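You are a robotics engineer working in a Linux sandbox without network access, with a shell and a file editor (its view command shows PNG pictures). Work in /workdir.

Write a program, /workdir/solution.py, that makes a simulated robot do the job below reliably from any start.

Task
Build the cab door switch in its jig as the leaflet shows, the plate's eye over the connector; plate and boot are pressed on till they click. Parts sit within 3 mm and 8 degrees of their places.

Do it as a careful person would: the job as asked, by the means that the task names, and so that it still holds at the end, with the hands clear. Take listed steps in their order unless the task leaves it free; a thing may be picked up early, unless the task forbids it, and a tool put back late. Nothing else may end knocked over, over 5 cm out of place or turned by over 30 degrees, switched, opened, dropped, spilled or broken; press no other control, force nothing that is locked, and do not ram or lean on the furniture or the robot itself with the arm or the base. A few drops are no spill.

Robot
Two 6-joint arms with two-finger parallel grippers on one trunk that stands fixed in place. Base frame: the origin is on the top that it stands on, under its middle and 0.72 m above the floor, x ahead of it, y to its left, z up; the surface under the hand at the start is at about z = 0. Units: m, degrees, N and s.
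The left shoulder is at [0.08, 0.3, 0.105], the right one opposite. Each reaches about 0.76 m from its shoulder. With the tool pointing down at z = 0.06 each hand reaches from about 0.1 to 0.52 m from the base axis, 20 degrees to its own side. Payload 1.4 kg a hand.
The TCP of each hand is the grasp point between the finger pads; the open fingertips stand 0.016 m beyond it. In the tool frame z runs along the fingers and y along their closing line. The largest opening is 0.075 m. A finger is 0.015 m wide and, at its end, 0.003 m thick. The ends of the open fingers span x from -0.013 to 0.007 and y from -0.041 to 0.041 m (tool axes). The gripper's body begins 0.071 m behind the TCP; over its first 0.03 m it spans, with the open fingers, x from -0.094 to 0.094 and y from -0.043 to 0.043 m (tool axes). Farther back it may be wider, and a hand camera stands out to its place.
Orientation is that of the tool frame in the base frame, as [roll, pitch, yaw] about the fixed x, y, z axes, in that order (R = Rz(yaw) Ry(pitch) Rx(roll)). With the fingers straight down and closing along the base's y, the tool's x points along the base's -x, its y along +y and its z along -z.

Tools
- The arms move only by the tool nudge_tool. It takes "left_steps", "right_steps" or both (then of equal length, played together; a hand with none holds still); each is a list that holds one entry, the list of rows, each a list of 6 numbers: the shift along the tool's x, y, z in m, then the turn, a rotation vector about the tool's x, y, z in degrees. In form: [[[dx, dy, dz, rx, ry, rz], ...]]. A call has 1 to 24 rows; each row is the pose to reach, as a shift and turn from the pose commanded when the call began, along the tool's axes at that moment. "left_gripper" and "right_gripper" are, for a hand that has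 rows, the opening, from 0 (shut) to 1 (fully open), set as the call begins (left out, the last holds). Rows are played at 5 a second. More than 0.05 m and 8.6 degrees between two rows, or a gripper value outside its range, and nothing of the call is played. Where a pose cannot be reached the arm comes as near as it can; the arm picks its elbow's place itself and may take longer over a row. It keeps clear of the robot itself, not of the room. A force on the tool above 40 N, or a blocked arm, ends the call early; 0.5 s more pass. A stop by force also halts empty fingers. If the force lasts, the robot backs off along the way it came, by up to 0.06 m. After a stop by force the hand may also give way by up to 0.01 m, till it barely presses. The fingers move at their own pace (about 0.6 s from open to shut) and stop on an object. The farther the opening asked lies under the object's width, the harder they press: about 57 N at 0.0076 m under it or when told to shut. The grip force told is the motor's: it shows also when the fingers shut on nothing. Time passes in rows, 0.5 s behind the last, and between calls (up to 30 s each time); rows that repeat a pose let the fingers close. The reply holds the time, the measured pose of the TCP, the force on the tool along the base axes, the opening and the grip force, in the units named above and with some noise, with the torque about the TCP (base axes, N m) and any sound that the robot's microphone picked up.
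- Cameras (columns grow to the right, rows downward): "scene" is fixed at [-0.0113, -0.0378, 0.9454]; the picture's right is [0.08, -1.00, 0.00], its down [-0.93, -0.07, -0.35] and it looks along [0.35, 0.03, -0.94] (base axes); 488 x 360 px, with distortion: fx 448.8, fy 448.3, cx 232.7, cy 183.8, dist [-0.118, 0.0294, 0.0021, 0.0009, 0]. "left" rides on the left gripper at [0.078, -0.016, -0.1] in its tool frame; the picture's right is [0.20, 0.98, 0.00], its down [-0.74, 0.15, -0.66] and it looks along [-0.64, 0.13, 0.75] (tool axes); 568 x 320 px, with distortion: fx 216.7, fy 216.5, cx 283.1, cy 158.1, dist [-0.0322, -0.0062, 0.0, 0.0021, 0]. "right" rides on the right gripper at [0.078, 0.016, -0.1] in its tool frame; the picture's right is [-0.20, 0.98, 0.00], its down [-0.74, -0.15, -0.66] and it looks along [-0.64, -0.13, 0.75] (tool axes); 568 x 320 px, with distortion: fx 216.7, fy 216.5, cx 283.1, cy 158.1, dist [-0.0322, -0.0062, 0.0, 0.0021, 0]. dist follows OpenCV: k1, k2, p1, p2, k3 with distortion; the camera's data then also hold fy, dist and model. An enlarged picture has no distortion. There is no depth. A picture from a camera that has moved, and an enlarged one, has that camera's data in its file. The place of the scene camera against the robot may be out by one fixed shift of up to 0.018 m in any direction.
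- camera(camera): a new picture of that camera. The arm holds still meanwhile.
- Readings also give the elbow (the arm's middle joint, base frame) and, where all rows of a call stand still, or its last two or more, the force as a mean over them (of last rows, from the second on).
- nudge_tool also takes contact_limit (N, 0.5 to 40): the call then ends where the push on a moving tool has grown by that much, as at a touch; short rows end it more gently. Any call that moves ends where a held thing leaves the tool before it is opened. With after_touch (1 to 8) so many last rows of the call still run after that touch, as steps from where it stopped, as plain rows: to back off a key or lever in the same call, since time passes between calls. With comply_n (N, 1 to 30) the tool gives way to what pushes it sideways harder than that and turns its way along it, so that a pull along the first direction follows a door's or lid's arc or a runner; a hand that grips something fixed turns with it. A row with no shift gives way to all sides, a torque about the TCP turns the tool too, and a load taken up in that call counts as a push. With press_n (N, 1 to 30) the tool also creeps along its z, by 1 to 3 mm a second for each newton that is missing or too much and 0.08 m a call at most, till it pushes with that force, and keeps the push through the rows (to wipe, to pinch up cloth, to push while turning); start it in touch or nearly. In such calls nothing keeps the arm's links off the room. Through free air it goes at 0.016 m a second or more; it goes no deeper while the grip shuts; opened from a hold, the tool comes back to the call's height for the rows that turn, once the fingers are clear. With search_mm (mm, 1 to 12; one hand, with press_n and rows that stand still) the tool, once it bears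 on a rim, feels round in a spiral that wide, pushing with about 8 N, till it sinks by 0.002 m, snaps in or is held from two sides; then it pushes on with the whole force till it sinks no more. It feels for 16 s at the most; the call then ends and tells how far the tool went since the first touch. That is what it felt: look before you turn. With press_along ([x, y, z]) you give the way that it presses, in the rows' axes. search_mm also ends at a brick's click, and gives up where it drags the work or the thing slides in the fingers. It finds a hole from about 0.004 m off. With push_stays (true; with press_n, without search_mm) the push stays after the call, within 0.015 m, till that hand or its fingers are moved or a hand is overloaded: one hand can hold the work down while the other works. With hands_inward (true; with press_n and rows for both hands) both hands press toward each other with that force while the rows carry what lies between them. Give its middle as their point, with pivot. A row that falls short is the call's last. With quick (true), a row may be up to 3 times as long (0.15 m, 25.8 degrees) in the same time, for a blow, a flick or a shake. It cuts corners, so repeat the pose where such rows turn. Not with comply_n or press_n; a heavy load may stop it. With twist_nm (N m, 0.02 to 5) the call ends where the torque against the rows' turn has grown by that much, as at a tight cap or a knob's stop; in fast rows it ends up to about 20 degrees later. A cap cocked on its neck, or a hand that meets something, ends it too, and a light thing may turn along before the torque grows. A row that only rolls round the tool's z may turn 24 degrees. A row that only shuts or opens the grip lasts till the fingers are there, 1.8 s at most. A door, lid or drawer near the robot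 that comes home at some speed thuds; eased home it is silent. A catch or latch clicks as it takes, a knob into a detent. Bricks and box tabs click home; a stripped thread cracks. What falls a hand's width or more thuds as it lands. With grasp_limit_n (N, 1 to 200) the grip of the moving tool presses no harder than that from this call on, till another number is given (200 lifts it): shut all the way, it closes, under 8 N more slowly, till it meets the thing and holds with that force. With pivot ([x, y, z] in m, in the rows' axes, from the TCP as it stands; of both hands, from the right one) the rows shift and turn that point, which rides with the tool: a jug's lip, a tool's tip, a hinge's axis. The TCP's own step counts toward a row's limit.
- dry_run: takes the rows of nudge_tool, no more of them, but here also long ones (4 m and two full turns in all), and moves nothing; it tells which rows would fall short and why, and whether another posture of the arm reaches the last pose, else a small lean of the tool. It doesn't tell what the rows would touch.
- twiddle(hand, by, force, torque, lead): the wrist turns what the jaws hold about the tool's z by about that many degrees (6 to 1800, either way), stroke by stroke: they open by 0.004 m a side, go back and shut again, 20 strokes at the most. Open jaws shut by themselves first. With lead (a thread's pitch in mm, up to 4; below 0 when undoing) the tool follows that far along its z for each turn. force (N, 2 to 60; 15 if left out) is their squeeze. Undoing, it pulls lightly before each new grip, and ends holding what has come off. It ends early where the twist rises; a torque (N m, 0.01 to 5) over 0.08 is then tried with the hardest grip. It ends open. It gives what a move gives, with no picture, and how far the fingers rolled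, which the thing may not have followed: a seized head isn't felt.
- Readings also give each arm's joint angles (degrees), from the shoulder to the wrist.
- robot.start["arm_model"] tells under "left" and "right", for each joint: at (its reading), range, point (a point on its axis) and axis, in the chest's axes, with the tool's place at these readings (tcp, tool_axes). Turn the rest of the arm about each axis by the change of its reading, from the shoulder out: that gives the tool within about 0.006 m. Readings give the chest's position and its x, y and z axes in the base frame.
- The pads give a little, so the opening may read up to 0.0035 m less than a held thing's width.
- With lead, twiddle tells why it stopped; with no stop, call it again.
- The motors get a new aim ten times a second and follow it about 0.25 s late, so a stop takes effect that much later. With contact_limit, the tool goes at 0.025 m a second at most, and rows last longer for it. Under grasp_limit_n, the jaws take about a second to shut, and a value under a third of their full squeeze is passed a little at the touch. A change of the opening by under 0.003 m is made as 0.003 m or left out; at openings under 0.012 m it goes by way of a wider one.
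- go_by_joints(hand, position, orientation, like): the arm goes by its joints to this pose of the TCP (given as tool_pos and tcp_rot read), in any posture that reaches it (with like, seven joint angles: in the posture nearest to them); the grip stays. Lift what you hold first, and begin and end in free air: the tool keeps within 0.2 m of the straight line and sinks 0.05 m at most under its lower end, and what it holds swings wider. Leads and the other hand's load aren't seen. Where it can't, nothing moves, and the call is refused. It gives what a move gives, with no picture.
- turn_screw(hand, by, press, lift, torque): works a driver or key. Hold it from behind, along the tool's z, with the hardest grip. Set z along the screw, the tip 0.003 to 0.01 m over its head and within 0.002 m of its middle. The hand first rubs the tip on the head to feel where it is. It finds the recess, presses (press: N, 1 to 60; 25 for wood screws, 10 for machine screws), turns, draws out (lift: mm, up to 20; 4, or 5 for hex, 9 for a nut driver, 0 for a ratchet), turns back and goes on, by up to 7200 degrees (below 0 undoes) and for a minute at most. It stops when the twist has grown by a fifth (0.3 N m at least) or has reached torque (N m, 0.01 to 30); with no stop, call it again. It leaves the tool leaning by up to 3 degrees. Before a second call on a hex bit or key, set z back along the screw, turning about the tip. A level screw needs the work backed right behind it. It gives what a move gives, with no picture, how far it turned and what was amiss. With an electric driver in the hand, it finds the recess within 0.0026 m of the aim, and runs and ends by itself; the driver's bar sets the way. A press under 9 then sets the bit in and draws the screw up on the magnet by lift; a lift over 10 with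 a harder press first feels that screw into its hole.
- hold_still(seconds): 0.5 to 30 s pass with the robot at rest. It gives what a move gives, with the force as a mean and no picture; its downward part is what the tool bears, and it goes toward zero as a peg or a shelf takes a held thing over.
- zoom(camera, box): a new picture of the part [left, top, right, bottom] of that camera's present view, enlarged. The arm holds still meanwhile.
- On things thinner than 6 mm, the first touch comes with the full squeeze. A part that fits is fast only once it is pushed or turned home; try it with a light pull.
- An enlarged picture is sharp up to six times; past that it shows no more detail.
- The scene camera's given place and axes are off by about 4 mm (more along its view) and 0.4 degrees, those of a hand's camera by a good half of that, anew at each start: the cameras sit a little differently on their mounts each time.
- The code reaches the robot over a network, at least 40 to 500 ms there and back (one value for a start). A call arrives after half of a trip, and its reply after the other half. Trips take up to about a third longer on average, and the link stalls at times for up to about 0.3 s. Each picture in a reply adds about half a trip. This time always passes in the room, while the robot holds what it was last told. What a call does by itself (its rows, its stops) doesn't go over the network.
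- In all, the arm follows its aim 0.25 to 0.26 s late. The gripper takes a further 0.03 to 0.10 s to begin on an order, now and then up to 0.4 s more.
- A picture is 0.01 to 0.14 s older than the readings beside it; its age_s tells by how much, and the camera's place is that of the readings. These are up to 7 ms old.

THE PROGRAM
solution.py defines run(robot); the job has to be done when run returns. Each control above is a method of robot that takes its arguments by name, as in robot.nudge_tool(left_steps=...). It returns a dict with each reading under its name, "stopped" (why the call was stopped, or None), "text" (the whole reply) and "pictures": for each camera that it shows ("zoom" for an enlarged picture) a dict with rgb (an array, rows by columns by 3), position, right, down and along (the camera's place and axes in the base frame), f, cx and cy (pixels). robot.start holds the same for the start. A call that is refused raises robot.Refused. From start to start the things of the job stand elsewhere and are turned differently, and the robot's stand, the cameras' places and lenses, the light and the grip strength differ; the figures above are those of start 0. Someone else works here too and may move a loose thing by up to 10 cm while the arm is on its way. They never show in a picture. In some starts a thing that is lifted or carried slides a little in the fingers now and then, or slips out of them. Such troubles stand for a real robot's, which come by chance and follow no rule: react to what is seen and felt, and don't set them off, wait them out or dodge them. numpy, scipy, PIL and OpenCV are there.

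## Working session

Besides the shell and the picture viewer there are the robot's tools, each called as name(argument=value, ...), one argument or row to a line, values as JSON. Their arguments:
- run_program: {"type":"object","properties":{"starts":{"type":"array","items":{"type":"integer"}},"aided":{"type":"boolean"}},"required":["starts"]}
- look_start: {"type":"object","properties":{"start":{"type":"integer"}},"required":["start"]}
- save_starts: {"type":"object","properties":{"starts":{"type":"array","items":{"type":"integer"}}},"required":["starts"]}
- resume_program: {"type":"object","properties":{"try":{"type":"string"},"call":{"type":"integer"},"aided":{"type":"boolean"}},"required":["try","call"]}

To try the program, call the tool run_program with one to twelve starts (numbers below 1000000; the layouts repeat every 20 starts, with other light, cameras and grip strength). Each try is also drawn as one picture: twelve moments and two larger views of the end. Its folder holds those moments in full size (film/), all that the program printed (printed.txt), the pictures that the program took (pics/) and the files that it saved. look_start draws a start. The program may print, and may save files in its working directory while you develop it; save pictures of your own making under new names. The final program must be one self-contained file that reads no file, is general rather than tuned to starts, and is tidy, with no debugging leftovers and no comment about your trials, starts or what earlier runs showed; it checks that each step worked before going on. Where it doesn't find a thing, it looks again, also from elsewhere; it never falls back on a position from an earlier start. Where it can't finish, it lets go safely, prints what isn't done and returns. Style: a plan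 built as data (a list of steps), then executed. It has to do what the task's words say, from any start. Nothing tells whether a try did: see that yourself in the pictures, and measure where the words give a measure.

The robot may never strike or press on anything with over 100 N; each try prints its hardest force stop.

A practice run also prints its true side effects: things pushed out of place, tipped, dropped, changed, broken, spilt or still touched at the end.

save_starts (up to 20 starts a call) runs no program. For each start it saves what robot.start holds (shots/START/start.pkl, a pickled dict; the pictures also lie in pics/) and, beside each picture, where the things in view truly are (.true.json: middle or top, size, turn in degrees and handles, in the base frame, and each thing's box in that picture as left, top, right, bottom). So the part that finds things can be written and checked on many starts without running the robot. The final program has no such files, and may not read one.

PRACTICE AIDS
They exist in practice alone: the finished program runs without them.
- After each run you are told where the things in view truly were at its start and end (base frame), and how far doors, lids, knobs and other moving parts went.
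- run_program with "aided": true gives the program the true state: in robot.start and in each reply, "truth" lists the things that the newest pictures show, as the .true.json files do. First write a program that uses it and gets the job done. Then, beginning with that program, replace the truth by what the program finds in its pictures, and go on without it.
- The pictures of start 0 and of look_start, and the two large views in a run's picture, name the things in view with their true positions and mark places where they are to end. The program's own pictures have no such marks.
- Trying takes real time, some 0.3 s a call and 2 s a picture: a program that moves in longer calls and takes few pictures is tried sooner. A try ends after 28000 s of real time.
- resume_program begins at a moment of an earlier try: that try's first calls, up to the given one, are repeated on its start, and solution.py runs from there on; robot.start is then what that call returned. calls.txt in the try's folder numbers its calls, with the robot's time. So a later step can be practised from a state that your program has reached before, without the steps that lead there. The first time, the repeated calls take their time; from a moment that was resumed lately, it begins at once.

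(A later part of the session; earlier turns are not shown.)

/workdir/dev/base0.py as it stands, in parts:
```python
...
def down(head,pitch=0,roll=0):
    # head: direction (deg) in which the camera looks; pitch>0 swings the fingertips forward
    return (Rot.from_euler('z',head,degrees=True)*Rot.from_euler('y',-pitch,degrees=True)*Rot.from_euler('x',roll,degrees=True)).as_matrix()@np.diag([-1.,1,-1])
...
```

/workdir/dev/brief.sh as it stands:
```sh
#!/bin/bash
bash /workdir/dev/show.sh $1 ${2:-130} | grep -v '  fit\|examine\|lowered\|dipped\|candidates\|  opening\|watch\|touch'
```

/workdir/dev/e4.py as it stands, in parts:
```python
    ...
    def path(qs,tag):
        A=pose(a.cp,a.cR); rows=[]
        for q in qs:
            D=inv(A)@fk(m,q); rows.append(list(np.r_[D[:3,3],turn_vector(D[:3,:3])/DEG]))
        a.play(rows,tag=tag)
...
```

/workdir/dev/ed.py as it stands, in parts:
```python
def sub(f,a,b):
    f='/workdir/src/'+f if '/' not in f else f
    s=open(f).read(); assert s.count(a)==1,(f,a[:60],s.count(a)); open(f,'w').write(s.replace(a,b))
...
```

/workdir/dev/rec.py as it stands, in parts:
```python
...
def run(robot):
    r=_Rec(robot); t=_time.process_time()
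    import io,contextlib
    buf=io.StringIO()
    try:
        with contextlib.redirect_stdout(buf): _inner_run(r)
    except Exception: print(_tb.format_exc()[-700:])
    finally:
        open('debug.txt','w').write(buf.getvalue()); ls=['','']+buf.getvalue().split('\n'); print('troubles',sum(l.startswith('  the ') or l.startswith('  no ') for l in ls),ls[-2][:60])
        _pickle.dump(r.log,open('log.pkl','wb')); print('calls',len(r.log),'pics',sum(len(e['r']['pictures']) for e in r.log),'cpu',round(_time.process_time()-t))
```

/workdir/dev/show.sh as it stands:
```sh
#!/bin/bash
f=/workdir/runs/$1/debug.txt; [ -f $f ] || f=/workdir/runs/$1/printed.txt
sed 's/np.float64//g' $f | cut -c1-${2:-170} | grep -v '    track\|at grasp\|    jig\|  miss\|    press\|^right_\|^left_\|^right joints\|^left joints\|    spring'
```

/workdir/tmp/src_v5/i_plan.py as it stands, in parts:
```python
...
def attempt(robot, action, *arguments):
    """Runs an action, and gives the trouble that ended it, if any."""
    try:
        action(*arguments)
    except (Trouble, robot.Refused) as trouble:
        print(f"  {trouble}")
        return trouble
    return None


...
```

run_program(
  starts=[219,223,224,225,226,228,229,230],
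  aided=true,
)

```text
start 219: the program ran to its end; ended at 1041 s after 630 calls; force stops 0; side effects: none; picture: runs/032_start219/film.png
truly, at the start (base frame, m): brown switch housing middle [0.301, 0.081, 0.018], turned 7.0 degrees; coil spring middle [0.397, 0.099, 0.023], turned 20.0 degrees; white plunger middle [0.391, -0.045, 0.015], turned 87.0 degrees; steel switch plate middle [0.283, 0.151, 0.006], turned -136.0 degrees; black rubber boot middle [0.31, -0.154, 0.011], turned -70.0 degrees; boot tip middle [0.378, 0.28, 0.018], slid to 0.0 (shut 0.0, open 0.004); grey switch cover middle [0.392, 0.281, 0.008], turned 6.0 degrees; red thumb screw middle [0.418, 0.39, 0.024], turned -90.0 degrees; boot tip middle [0.325, 0.198, 0.018], slid to 0.0 (shut 0.0, open 0.004); grey switch cover middle [0.339, 0.196, 0.008], turned -9.0 degrees; red thumb screw middle [0.418, 0.43, 0.024], turned -90.0 degrees; grey switch cover middle [0.282, 0.273, 0.008], turned -10.0 degrees; screw holder middle [0.418, 0.45, 0.008], turned -90.0 degrees; red thumb screw middle [0.418, 0.47, 0.024], turned -90.0 degrees; grey switch cover middle [0.23, 0.185, 0.008], turned 18.0 degrees; boot tip middle [0.216, 0.18, 0.018], slid to 0.0 (shut 0.0, open 0.004)
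truly, at the end (base frame, m): brown switch housing middle [0.318, -0.038, 0.03], turned -90.0 degrees; coil spring middle [0.319, -0.031, 0.031], turned -23.0 degrees; white plunger middle [0.319, -0.031, 0.052], turned 106.0 degrees; steel switch plate middle [0.318, -0.048, 0.047], turned -90.0 degrees; black rubber boot middle [0.318, -0.03, 0.061], turned -5.0 degrees; grey switch cover middle [0.282, 0.273, 0.008], turned -10.0 degrees; boot tip middle [0.378, 0.28, 0.018], slid to 0.0 (shut 0.0, open 0.004); boot tip middle [0.325, 0.198, 0.018], slid to 0.0 (shut 0.0, open 0.004); grey switch cover middle [0.392, 0.281, 0.008], turned 6.0 degrees; grey switch cover middle [0.339, 0.196, 0.008], turned -9.0 degrees; red thumb screw middle [0.418, 0.39, 0.024], turned -90.0 degrees; red thumb screw middle [0.418, 0.43, 0.024], turned -90.0 degrees; red thumb screw middle [0.418, 0.47, 0.024], turned -90.0 degrees; screw holder middle [0.418, 0.45, 0.008], turned -90.0 degrees; small kit board middle [0.401, 0.083, 0.011], turned -84.0 degrees; switch plunger middle [0.321, 0.655, 0.038], slid to 0.0 (shut 0.0, open 0.008)
truly, parts that move: boot tip slides from 0 (shut) to 4 (open) mm: 0 at the start, 0 to 0 on the way, 0 at the end; switch plunger slides from 0 (shut) to 8 (open) mm: 0 at the start, 0 to 0 on the way, 0 at the end
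troubles 5 The switch is built.
calls 631 pics 182 cpu 776

start 223: the program ran to its end; ended at 1009 s after 587 calls; force stops 0; side effects: none; picture: runs/032_start223/film.png
truly, at the start (base frame, m): brown switch housing middle [0.104, -0.161, 0.018], turned 130.0 degrees; coil spring middle [0.278, -0.192, 0.013], turned 153.0 degrees; white plunger middle [0.194, 0.053, 0.015], turned 66.0 degrees; steel switch plate middle [0.256, -0.105, 0.009], turned 131.0 degrees; black rubber boot middle [0.214, -0.003, 0.011], turned -14.0 degrees; red thumb screw middle [0.418, 0.34, 0.024], turned -90.0 degrees; red thumb screw middle [0.418, 0.38, 0.024], turned -90.0 degrees; boot tip middle [0.378, 0.23, 0.018], slid to 0.0 (shut 0.0, open 0.004); grey switch cover middle [0.392, 0.231, 0.008], turned 6.0 degrees; red thumb screw middle [0.418, 0.42, 0.024], turned -90.0 degrees; screw holder middle [0.418, 0.4, 0.008], turned -90.0 degrees; boot tip middle [0.388, 0.16, 0.018], slid to 0.0 (shut 0.0, open 0.004); grey switch cover middle [0.401, 0.156, 0.008], turned -16.0 degrees; grey switch cover middle [0.291, 0.158, 0.008], turned 11.0 degrees; leaflet middle [0.587, 0.4, 0.133], turned -90.0 degrees; leaflet middle [0.571, -0.126, 0.133], turned -91.0 degrees
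truly, at the end (base frame, m): brown switch housing middle [0.318, -0.088, 0.03], turned -90.0 degrees; steel switch plate middle [0.318, -0.098, 0.047], turned -90.0 degrees; black rubber boot middle [0.318, -0.08, 0.061], turned -48.0 degrees; grey switch cover middle [0.282, 0.223, 0.008], turned -10.0 degrees; red thumb screw middle [0.418, 0.34, 0.024], turned -90.0 degrees; boot tip middle [0.378, 0.23, 0.018], slid to 0.0 (shut 0.0, open 0.004); red thumb screw middle [0.418, 0.38, 0.024], turned -90.0 degrees; grey switch cover middle [0.392, 0.231, 0.008], turned 6.0 degrees; red thumb screw middle [0.418, 0.42, 0.024], turned -90.0 degrees; screw holder middle [0.418, 0.4, 0.008], turned -90.0 degrees; boot tip middle [0.388, 0.16, 0.018], slid to 0.0 (shut 0.0, open 0.004); grey switch cover middle [0.401, 0.156, 0.008], turned -16.0 degrees; switch plunger middle [0.321, 0.605, 0.038], slid to 0.0 (shut 0.0, open 0.008); blue door switch middle [0.321, 0.591, 0.018], turned -90.0 degrees; switch carrier middle [0.343, 0.6, 0.008], turned -90.0 degrees; switch plunger middle [0.365, 0.605, 0.038], slid to 0.0 (shut 0.0, open 0.008)
truly, parts that move: boot tip slides from 0 (shut) to 4 (open) mm: 0 at the start, 0 to 0 on the way, 0 at the end; switch plunger slides from 0 (shut) to 8 (open) mm: 0 at the start, 0 to 0 on the way, 0 at the end
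troubles 6 The switch is built.
calls 588 pics 170 cpu 815

start 224: the program ran to its end; ended at 1199 s after 662 calls; force stops 0; side effects: none; picture: runs/032_start224/film.png
truly, at the start (base frame, m): brown switch housing middle [0.113, -0.131, 0.018], turned 14.0 degrees; coil spring middle [0.304, -0.171, 0.013], turned 99.0 degrees; white plunger middle [0.366, -0.25, 0.015], turned 76.0 degrees; steel switch plate middle [0.191, -0.08, 0.006], turned 119.0 degrees; black rubber boot middle [0.265, -0.116, 0.011], turned -80.0 degrees; boot tip middle [0.378, 0.28, 0.018], slid to 0.0 (shut 0.0, open 0.004); grey switch cover middle [0.392, 0.281, 0.008], turned 6.0 degrees; red thumb screw middle [0.418, 0.39, 0.024], turned -90.0 degrees; boot tip middle [0.388, 0.21, 0.018], slid to 0.0 (shut 0.0, open 0.004); grey switch cover middle [0.401, 0.206, 0.008], turned -16.0 degrees; red thumb screw middle [0.418, 0.43, 0.024], turned -90.0 degrees; grey switch cover middle [0.282, 0.273, 0.008], turned -10.0 degrees; grey switch cover middle [0.291, 0.208, 0.008], turned 11.0 degrees; screw holder middle [0.418, 0.45, 0.008], turned -90.0 degrees; red thumb screw middle [0.418, 0.47, 0.024], turned -90.0 degrees; small kit board middle [0.338, 0.095, 0.011], turned -90.0 degrees
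truly, at the end (base frame, m): brown switch housing middle [0.318, -0.038, 0.03], turned -90.0 degrees; steel switch plate middle [0.318, -0.048, 0.047], turned -89.0 degrees; black rubber boot middle [0.318, -0.03, 0.061], turned -69.0 degrees; grey switch cover middle [0.282, 0.273, 0.008], turned -10.0 degrees; grey switch cover middle [0.291, 0.208, 0.008], turned 11.0 degrees; boot tip middle [0.378, 0.28, 0.018], slid to 0.0 (shut 0.0, open 0.004); grey switch cover middle [0.392, 0.281, 0.008], turned 6.0 degrees; red thumb screw middle [0.418, 0.39, 0.024], turned -90.0 degrees; boot tip middle [0.388, 0.21, 0.018], slid to 0.0 (shut 0.0, open 0.004); red thumb screw middle [0.418, 0.43, 0.024], turned -90.0 degrees; grey switch cover middle [0.401, 0.206, 0.008], turned -16.0 degrees; red thumb screw middle [0.418, 0.47, 0.024], turned -90.0 degrees; screw holder middle [0.418, 0.45, 0.008], turned -90.0 degrees; small kit board middle [0.338, 0.095, 0.011], turned -90.0 degrees; blue door switch middle [0.321, 0.641, 0.018], turned -90.0 degrees; switch carrier middle [0.343, 0.65, 0.008], turned -90.0 degrees
truly, parts that move: boot tip slides from 0 (shut) to 4 (open) mm: 0 at the start, 0 to 0 on the way, 0 at the end
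troubles 9 The switch is built.
calls 663 pics 186 cpu 299

start 225: the program ran to its end; ended at 781 s after 530 calls; force stops 0; side effects: none; picture: runs/032_start225/film.png
truly, at the start (base frame, m): brown switch housing middle [0.368, -0.103, 0.018], turned -93.0 degrees; coil spring middle [0.2, -0.153, 0.013], turned 41.0 degrees; white plunger middle [0.242, -0.219, 0.015], turned 52.0 degrees; steel switch plate middle [0.285, -0.03, 0.013], turned -1.0 degrees; black rubber boot middle [0.125, -0.127, 0.011], turned 109.0 degrees; red thumb screw middle [0.368, 0.34, 0.024], turned -90.0 degrees; red thumb screw middle [0.368, 0.38, 0.024], turned -90.0 degrees; boot tip middle [0.328, 0.23, 0.018], slid to 0.0 (shut 0.0, open 0.004); grey switch cover middle [0.342, 0.231, 0.008], turned 6.0 degrees; red thumb screw middle [0.368, 0.42, 0.024], turned -90.0 degrees; screw holder middle [0.368, 0.4, 0.008], turned -90.0 degrees; leaflet middle [0.537, 0.4, 0.133], turned -90.0 degrees; boot tip middle [0.338, 0.16, 0.018], slid to 0.0 (shut 0.0, open 0.004); grey switch cover middle [0.351, 0.156, 0.008], turned -16.0 degrees; grey switch cover middle [0.241, 0.158, 0.008], turned 11.0 degrees; leaflet middle [0.549, -0.074, 0.133], turned -85.0 degrees
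truly, at the end (base frame, m): brown switch housing middle [0.268, -0.088, 0.03], turned -90.0 degrees; steel switch plate middle [0.268, -0.098, 0.047], turned -90.0 degrees; black rubber boot middle [0.268, -0.08, 0.061], turned 54.0 degrees; red thumb screw middle [0.368, 0.34, 0.024], turned -90.0 degrees; red thumb screw middle [0.368, 0.38, 0.024], turned -90.0 degrees; boot tip middle [0.328, 0.23, 0.018], slid to 0.0 (shut 0.0, open 0.004); red thumb screw middle [0.368, 0.42, 0.024], turned -90.0 degrees; grey switch cover middle [0.342, 0.231, 0.008], turned 6.0 degrees; screw holder middle [0.368, 0.4, 0.008], turned -90.0 degrees; grey switch cover middle [0.241, 0.158, 0.008], turned 11.0 degrees; boot tip middle [0.338, 0.16, 0.018], slid to 0.0 (shut 0.0, open 0.004); grey switch cover middle [0.351, 0.156, 0.008], turned -16.0 degrees; blue door switch middle [0.271, 0.591, 0.018], turned -90.0 degrees; switch plunger middle [0.315, 0.605, 0.038], slid to 0.0 (shut 0.0, open 0.008); switch carrier middle [0.293, 0.6, 0.008], turned -90.0 degrees; blue door switch middle [0.315, 0.591, 0.018], turned -90.0 degrees
truly, parts that move: boot tip slides from 0 (shut) to 4 (open) mm: 0 at the start, 0 to 0 on the way, 0 at the end; switch plunger slides from 0 (shut) to 8 (open) mm: 0 at the start, 0 to 0 on the way, 0 at the end
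troubles 4 The switch is built.
calls 531 pics 149 cpu 127

start 226: the program ran to its end; ended at 1102 s after 621 calls; force stops 0; side effects: none; picture: runs/032_start226/film.png
truly, at the start (base frame, m): brown switch housing middle [0.288, -0.07, 0.018], turned -89.0 degrees; coil spring middle [0.336, 0.148, 0.007], turned -177.0 degrees; white plunger middle [0.387, 0.003, 0.015], turned -106.0 degrees; steel switch plate middle [0.207, 0.006, 0.006], turned 92.0 degrees; black rubber boot middle [0.381, -0.101, 0.011], turned -21.0 degrees; boot tip middle [0.388, 0.31, 0.018], slid to 0.0 (shut 0.0, open 0.004); grey switch cover middle [0.401, 0.306, 0.008], turned -16.0 degrees; boot tip middle [0.378, 0.38, 0.018], slid to 0.0 (shut 0.0, open 0.004); grey switch cover middle [0.392, 0.381, 0.008], turned 6.0 degrees; grey switch cover middle [0.291, 0.308, 0.008], turned 11.0 degrees; small kit board middle [0.338, 0.195, 0.011], turned -90.0 degrees; grey switch cover middle [0.282, 0.373, 0.008], turned -10.0 degrees; red thumb screw middle [0.418, 0.49, 0.024], turned -90.0 degrees; red thumb screw middle [0.418, 0.53, 0.024], turned -90.0 degrees; screw holder middle [0.418, 0.55, 0.008], turned -90.0 degrees; red thumb screw middle [0.418, 0.57, 0.024], turned -90.0 degrees
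truly, at the end (base frame, m): brown switch housing middle [0.318, 0.062, 0.03], turned -90.0 degrees; coil spring middle [0.319, 0.07, 0.031], turned 65.0 degrees; white plunger middle [0.318, 0.07, 0.052], turned -90.0 degrees; steel switch plate middle [0.318, 0.052, 0.047], turned -91.0 degrees; black rubber boot middle [0.318, 0.07, 0.061], turned 18.0 degrees; grey switch cover middle [0.282, 0.373, 0.008], turned -10.0 degrees; grey switch cover middle [0.291, 0.308, 0.008], turned 11.0 degrees; boot tip middle [0.378, 0.38, 0.018], slid to 0.0 (shut 0.0, open 0.004); boot tip middle [0.388, 0.31, 0.018], slid to 0.0 (shut 0.0, open 0.004); grey switch cover middle [0.392, 0.381, 0.008], turned 6.0 degrees; small kit board middle [0.338, 0.195, 0.011], turned -90.0 degrees; grey switch cover middle [0.401, 0.306, 0.008], turned -16.0 degrees; red thumb screw middle [0.418, 0.49, 0.024], turned -90.0 degrees; red thumb screw middle [0.418, 0.53, 0.024], turned -90.0 degrees; screw holder middle [0.418, 0.55, 0.008], turned -90.0 degrees; red thumb screw middle [0.418, 0.57, 0.024], turned -90.0 degrees
truly, parts that move: boot tip slides from 0 (shut) to 4 (open) mm: 0 at the start, 0 to 0 on the way, 0 at the end
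troubles 7 The switch is built.
calls 622 pics 174 cpu 241

start 228: the program ran to its end; ended at 777 s after 468 calls; force stops 0; side effects: none; picture: runs/032_start228/film.png
truly, at the start (base frame, m): brown switch housing middle [0.132, -0.221, 0.018], turned -50.0 degrees; coil spring middle [0.277, -0.191, 0.013], turned -92.0 degrees; white plunger middle [0.194, 0.122, 0.015], turned -78.0 degrees; steel switch plate middle [0.162, 0.016, 0.006], turned 130.0 degrees; black rubber boot middle [0.32, -0.301, 0.011], turned -77.0 degrees; boot tip middle [0.328, 0.28, 0.018], slid to 0.0 (shut 0.0, open 0.004); grey switch cover middle [0.342, 0.281, 0.008], turned 6.0 degrees; red thumb screw middle [0.368, 0.39, 0.024], turned -90.0 degrees; boot tip middle [0.338, 0.21, 0.018], slid to 0.0 (shut 0.0, open 0.004); grey switch cover middle [0.351, 0.206, 0.008], turned -16.0 degrees; red thumb screw middle [0.368, 0.43, 0.024], turned -90.0 degrees; screw holder middle [0.368, 0.45, 0.008], turned -90.0 degrees; red thumb screw middle [0.368, 0.47, 0.024], turned -90.0 degrees; grey switch cover middle [0.232, 0.273, 0.008], turned -10.0 degrees; leaflet middle [0.537, 0.45, 0.133], turned -90.0 degrees; grey switch cover middle [0.241, 0.208, 0.008], turned 11.0 degrees
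truly, at the end (base frame, m): brown switch housing middle [0.268, -0.038, 0.03], turned -90.0 degrees; steel switch plate middle [0.268, -0.048, 0.047], turned -89.0 degrees; black rubber boot middle [0.268, -0.03, 0.061], turned 71.0 degrees; grey switch cover middle [0.232, 0.273, 0.008], turned -10.0 degrees; boot tip middle [0.328, 0.28, 0.018], slid to 0.0 (shut 0.0, open 0.004); grey switch cover middle [0.241, 0.208, 0.008], turned 11.0 degrees; grey switch cover middle [0.342, 0.281, 0.008], turned 6.0 degrees; red thumb screw middle [0.368, 0.39, 0.024], turned -90.0 degrees; red thumb screw middle [0.368, 0.43, 0.024], turned -90.0 degrees; boot tip middle [0.338, 0.21, 0.018], slid to 0.0 (shut 0.0, open 0.004); grey switch cover middle [0.351, 0.206, 0.008], turned -16.0 degrees; red thumb screw middle [0.368, 0.47, 0.024], turned -90.0 degrees; screw holder middle [0.368, 0.45, 0.008], turned -90.0 degrees; small kit board middle [0.288, 0.095, 0.011], turned -90.0 degrees; leaflet middle [0.537, 0.45, 0.133], turned -90.0 degrees; blue door switch middle [0.227, 0.641, 0.018], turned -90.0 degrees
truly, parts that move: boot tip slides from 0 (shut) to 4 (open) mm: 0 at the start, 0 to 0 on the way, 0 at the end
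troubles 6 The switch is built.
calls 469 pics 134 cpu 162

start 229: the program ran to its end; ended at 699 s after 408 calls; force stops 0; side effects: none; picture: runs/032_start229/film.png
truly, at the start (base frame, m): brown switch housing middle [0.167, -0.096, 0.018], turned 90.0 degrees; white plunger middle [0.338, 0.066, 0.015], turned 93.0 degrees; steel switch plate middle [0.115, 0.108, 0.006], turned -144.0 degrees; black rubber boot middle [0.314, 0.115, 0.011], turned -169.0 degrees; boot tip middle [0.288, 0.31, 0.018], slid to 0.0 (shut 0.0, open 0.004); grey switch cover middle [0.301, 0.306, 0.008], turned -16.0 degrees; boot tip middle [0.278, 0.38, 0.018], slid to 0.0 (shut 0.0, open 0.004); grey switch cover middle [0.292, 0.381, 0.008], turned 6.0 degrees; leaflet middle [0.488, 0.111, 0.133], turned -92.0 degrees; small kit board middle [0.238, 0.195, 0.011], turned -90.0 degrees; red thumb screw middle [0.318, 0.49, 0.024], turned -90.0 degrees; grey switch cover middle [0.191, 0.308, 0.008], turned 11.0 degrees; grey switch cover middle [0.182, 0.373, 0.008], turned -10.0 degrees; red thumb screw middle [0.318, 0.53, 0.024], turned -90.0 degrees; boot tip middle [0.168, 0.375, 0.018], slid to 0.0 (shut 0.0, open 0.004); leaflet middle [0.493, 0.549, 0.133], turned -89.0 degrees
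truly, at the end (base frame, m): white plunger middle [0.219, 0.07, 0.052], turned 107.0 degrees; steel switch plate middle [0.074, 0.029, 0.007], turned -35.0 degrees; black rubber boot middle [0.314, 0.115, 0.011], turned -169.0 degrees; boot tip middle [0.178, 0.305, 0.018], slid to 0.0 (shut 0.0, open 0.004); boot tip middle [0.168, 0.375, 0.018], slid to 0.0 (shut 0.0, open 0.004); grey switch cover middle [0.191, 0.308, 0.008], turned 11.0 degrees; boot tip middle [0.288, 0.31, 0.018], slid to 0.0 (shut 0.0, open 0.004); boot tip middle [0.278, 0.38, 0.018], slid to 0.0 (shut 0.0, open 0.004); grey switch cover middle [0.182, 0.373, 0.008], turned -10.0 degrees; grey switch cover middle [0.301, 0.306, 0.008], turned -16.0 degrees; grey switch cover middle [0.292, 0.381, 0.008], turned 6.0 degrees; small kit board middle [0.238, 0.195, 0.011], turned -90.0 degrees; red thumb screw middle [0.318, 0.49, 0.024], turned -90.0 degrees; red thumb screw middle [0.318, 0.53, 0.024], turned -90.0 degrees; screw holder middle [0.318, 0.55, 0.008], turned -90.0 degrees; red thumb screw middle [0.318, 0.57, 0.024], turned -90.0 degrees
truly, parts that move: boot tip slides from 0 (shut) to 4 (open) mm: 0 at the start, 0 to 0 on the way, 0 at the end
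troubles 12 Not done: put the plate on, its eye over the connector; pres
calls 409 pics 110 cpu 194

start 230: the program ran to its end; ended at 653 s after 425 calls; force stops 0; side effects: none; picture: runs/032_start230/film.png
truly, at the start (base frame, m): brown switch housing middle [0.167, -0.043, 0.018], turned -173.0 degrees; coil spring middle [0.427, 0.238, 0.013], turned -102.0 degrees; white plunger middle [0.406, 0.0, 0.015], turned -20.0 degrees; steel switch plate middle [0.337, -0.063, 0.006], turned -79.0 degrees; black rubber boot middle [0.398, -0.048, 0.011], turned -64.0 degrees; boot tip middle [0.388, 0.31, 0.018], slid to 0.0 (shut 0.0, open 0.004); grey switch cover middle [0.401, 0.306, 0.008], turned -16.0 degrees; boot tip middle [0.378, 0.38, 0.018], slid to 0.0 (shut 0.0, open 0.004); grey switch cover middle [0.392, 0.381, 0.008], turned 6.0 degrees; grey switch cover middle [0.291, 0.308, 0.008], turned 11.0 degrees; small kit board middle [0.338, 0.195, 0.011], turned -90.0 degrees; grey switch cover middle [0.282, 0.373, 0.008], turned -10.0 degrees; boot tip middle [0.268, 0.375, 0.018], slid to 0.0 (shut 0.0, open 0.004); red thumb screw middle [0.418, 0.49, 0.024], turned -90.0 degrees; red thumb screw middle [0.418, 0.53, 0.024], turned -90.0 degrees; screw holder middle [0.418, 0.55, 0.008], turned -90.0 degrees
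truly, at the end (base frame, m): brown switch housing middle [0.318, 0.062, 0.03], turned -90.0 degrees; coil spring middle [0.319, 0.07, 0.031], turned 177.0 degrees; white plunger middle [0.319, 0.07, 0.052], turned -60.0 degrees; steel switch plate middle [0.318, 0.052, 0.047], turned -90.0 degrees; black rubber boot middle [0.318, 0.07, 0.061], turned -49.0 degrees; boot tip middle [0.268, 0.375, 0.018], slid to 0.0 (shut 0.0, open 0.004); grey switch cover middle [0.282, 0.373, 0.008], turned -10.0 degrees; grey switch cover middle [0.291, 0.308, 0.008], turned 11.0 degrees; boot tip middle [0.378, 0.38, 0.018], slid to 0.0 (shut 0.0, open 0.004); boot tip middle [0.401, 0.313, 0.018], slid to 0.0 (shut 0.0, open 0.004); grey switch cover middle [0.392, 0.381, 0.008], turned 6.0 degrees; small kit board middle [0.338, 0.195, 0.011], turned -90.0 degrees; grey switch cover middle [0.415, 0.309, 0.008], turned -16.0 degrees; red thumb screw middle [0.418, 0.49, 0.024], turned -90.0 degrees; red thumb screw middle [0.418, 0.53, 0.024], turned -90.0 degrees; screw holder middle [0.418, 0.55, 0.008], turned -90.0 degrees
truly, parts that move: boot tip slides from 0 (shut) to 4 (open) mm: 0 at the start, 0 to 0 on the way, 0 at the end
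troubles 3 The switch is built.
calls 426 pics 126 cpu 97
```

```bash
cd /workdir; for s in 219 229 230; do echo == $s; bash dev/brief.sh 032_start$s 150 | grep -v 'dry\|slant\|leaflet'; done
```

```text
== 219
find the jig 0.0 0.0
measure the arms against the jig 39.5 25.4
find the parts 58.2 76.9
put the housing into the pocket 58.2 76.9
grasp housing left 0.14 [294.  83.  37.] tilt 1 head 6
sits housing [-0.  -0.6  0.5 -0.4  0.2 -0.8] False
put the spring into the bore 136.4 154.4
  the spring is not where it was seen
grasp spring left 0.21 [399. 102.  42.] tilt 12 head -90
  INJECTED drop of spring [320. -29.  75.]
  the spring has slipped out of the fingers
sits spring None False
grasp spring left 8.81 [296.  40.  17.] tilt 39 head -1
sits spring [0. 0. 0. 0. 0. 0.] False
put the plunger on the spring 306.6 315.9
grasp plunger right 0.13 [392. -44.  36.] tilt 0 head 30
  INJECTED drop of plunger [323. -31.  70.]
  the plunger has slipped out of the fingers
sits plunger None False
grasp plunger right 6.1 [412. -33.  18.] tilt 0 head 0
set down plunger 7.59 [215. -40.   9.] -90 97 from 97 pitch 0
grasp plunger left 1.42 [216. -11.  20.] tilt 40 head -90
sits plunger [-0.4 -0.1  1.   0.6 -1.4 -0. ] False
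put the plate on, its eye over the connector 506.8 515.3
grasp plate left 1.5 [298. 166.  18.] tilt 1 head -137
  INJECTED drop of plate [320. -28.  89.]
  the plate has slipped out of the fingers
sits plate None False
grasp plate left 15.34 [367. -75.  24.] tilt 30 head -80
set down plate 14.82 [206. -34.   9.] -60 172 from 172 pitch 22
grasp plate left 5.57 [203. -27.  21.] tilt 40 head -60
set down plate 5.55 [180. -16.  11.] -150 12 from 78 pitch 56
grasp plate left 0.26 [186. -10.  24.] tilt 0 head -161
sits plate [-0.1  0.4  0.7  0.  -0.1 -0.3] True
press the plate till it clicks 844.5 863.6
put the boot on 844.5 863.6
grasp boot right 0.54 [ 310. -154.   18.] tilt 12 head 30
  INJECTED drop of boot [320. -32.  96.]
  the boot has slipped out of the fingers
sits boot None False
grasp boot right 0.53 [ 318. -189.   19.] tilt 12 head 15
sits boot [ 0.2 -0.4  1.9 -1.5  1.1  0. ] False
press the boot till it clicks 999.9 990.2
sits boot [ 0.2  0.1  0.6 -0.6  0.4 -0. ] True
take the hands away 1029.0 1019.3
The switch is built.
== 229
find the jig 0.0 0.0
measure the arms against the jig 46.1 29.5
find the parts 70.3 89.5
put the housing into the pocket 70.3 89.5
grasp housing left 0.34 [ 166. -106.   43.] tilt 0 head -180
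sits housing [-0.3 -0.4  0.8 -0.2 -0.4  0.1] False
put the spring into the bore 171.6 185.5
grasp spring left 0.38 [156. 253.  30.] tilt 22 head 15
  the spring is no longer under the hand
  the spring is not where it was seen
grasp spring left 0.05 [140. 165.  30.] tilt 0 head -105
sits spring [0. 0. 0. 0. 0. 0.] False
put the plunger on the spring 280.5 295.7
grasp plunger left 0.08 [337.  65.  38.] tilt 0 head -75
sits plunger [ 0.6 -0.3  1.1  0.7 -0.1 -0. ] False
put the plate on, its eye over the connector 333.4 344.1
grasp plate left 0.13 [131. 118.  22.] tilt 1 head -144
  INJECTED drop of plate [217.  73. 104.]
  the plate has slipped out of the fingers
sits plate None False
  the plate lies out of reach of the right hand
  the plate lies out of reach of the right hand
  the plate lies out of reach of the right hand
  the plate lies out of reach of the right hand
  the plate lies out of reach of the right hand
  the plate lies out of reach of the right hand
  the plate lies out of reach of the right hand
  the plate lies out of reach of the right hand
  the plate lies out of reach of the right hand
Not done: put the plate on, its eye over the connector; press the plate till it clicks; put the boot on; press the boot till it clicks; take the hands
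== 230
find the jig 0.0 0.0
measure the arms against the jig 42.6 27.4
find the parts 63.3 81.1
put the housing into the pocket 63.3 81.1
grasp housing left 0.14 [175. -41.  43.] tilt 0 head -83
sits housing [ 0.2 -0.5  0.7 -0.3 -0.3  0. ] False
put the spring into the bore 149.5 167.6
grasp spring left 0.02 [431. 240.  27.] tilt 0 head 0
   !! left stopped in row 6 (left hand): the held thing left the tool; the commanded pose is now the measured one 
  the spring has slipped out of the fingers
grasp spring left 1.16 [384. 288.  19.] tilt 40 head 0
   !! left stopped in row 3 (left hand): the force on the tool changed by as much as was asked; the commanded pose now lies on the row's line, as far 
   !! left stopped in row 2 (left hand): the force on the tool changed by as much as was asked; the commanded pose now lies on the row's line, as far 
   !! left stopped in row 2 (left hand): the force on the tool changed by as much as was asked; the commanded pose now lies on the row's line, as far 
  INJECTED drop of spring [337. 109.  65.]
  the spring has slipped out of the fingers
sits spring None False
grasp spring left 2.64 [317. 140.  22.] tilt 39 head 7
sits spring [0. 0. 0. 0. 0. 0.] False
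put the plunger on the spring 355.2 366.2
grasp plunger left 0.13 [407.   1.  37.] tilt 0 head 15
  INJECTED drop of plunger [320.  71.  68.]
  the plunger has slipped out of the fingers
sits plunger None False
grasp plunger left 0.07 [365.  59.  37.] tilt 0 head -30
sits plunger [-0.2  0.1  1.  -0.3 -0.2 -0. ] False
put the plate on, its eye over the connector 487.3 496.0
grasp plate left 0.19 [333. -46.  23.] tilt 0 head -79
sits plate [-0.4 -0.3  0.8  0.1 -0.1  0.1] True
press the plate till it clicks 537.9 561.0
put the boot on 537.9 561.0
grasp boot right 0.57 [397. -48.  19.] tilt 12 head 45
sits boot [ 0.2 -0.5  2.1 -1.8  0.8 -0. ] False
press the boot till it clicks 615.7 604.3
sits boot [ 0.2 -0.9  0.9 -1.  -2.  -0. ] True
take the hands away 640.2 626.3
The switch is built.
```

```bash
cd /workdir; cat > tmp/e3.py <<'EOF'
import sys; sys.path.insert(0,'dev')
from ed import *
sub('i_plan.py','''    """Runs an action, and gives the trouble that ended it, if any."""
    try:
        action(*arguments)
    except (Trouble, robot.Refused) as trouble:
        print(f"  {trouble}")
''','''    """Runs an action, and gives the trouble that ended it, if any: its own, a refusal, or a fit that broke down."""
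    try:
        action(*arguments)
    except (Trouble, robot.Refused, ValueError, IndexError, cv2.error) as trouble:
        print('' if isinstance(trouble,Trouble) else 'EXCEPTION '+__import__('traceback').format_exc()[-900:],end='')
        print(f"  {trouble}")
''')
EOF
python3 tmp/e3.py; sed -i "s/print('troubles',/print('EXC',buf.getvalue().count('EXCEPTION'),'troubles',/" dev/rec.py; bash dev/mk.sh; cat src/a_geometry.py | head -30
```

```text
2212 solution.py
import copy
import heapq
import itertools
from dataclasses import dataclass, field, replace
from functools import cached_property, lru_cache
from operator import itemgetter

import cv2
import numpy as np
from scipy.ndimage import maximum_filter1d
from scipy.optimize import least_squares
from scipy.spatial import ConvexHull
from scipy.spatial.distance import cdist
from scipy.spatial.transform import Rotation

MM = 1e-3
DEG = np.pi / 180
STEP = np.repeat([MM, DEG], 3)
X, Y, Z = np.eye(3)
first = itemgetter(0)


# ---------------------------------------------------------------- poses (4 x 4 matrices)

def unit(v):
    return v / np.maximum(np.linalg.norm(v, axis=-1, keepdims=True), 1e-12)


def turn(vector):
    return cv2.Rodrigues(np.asarray(vector, float))[0]
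```

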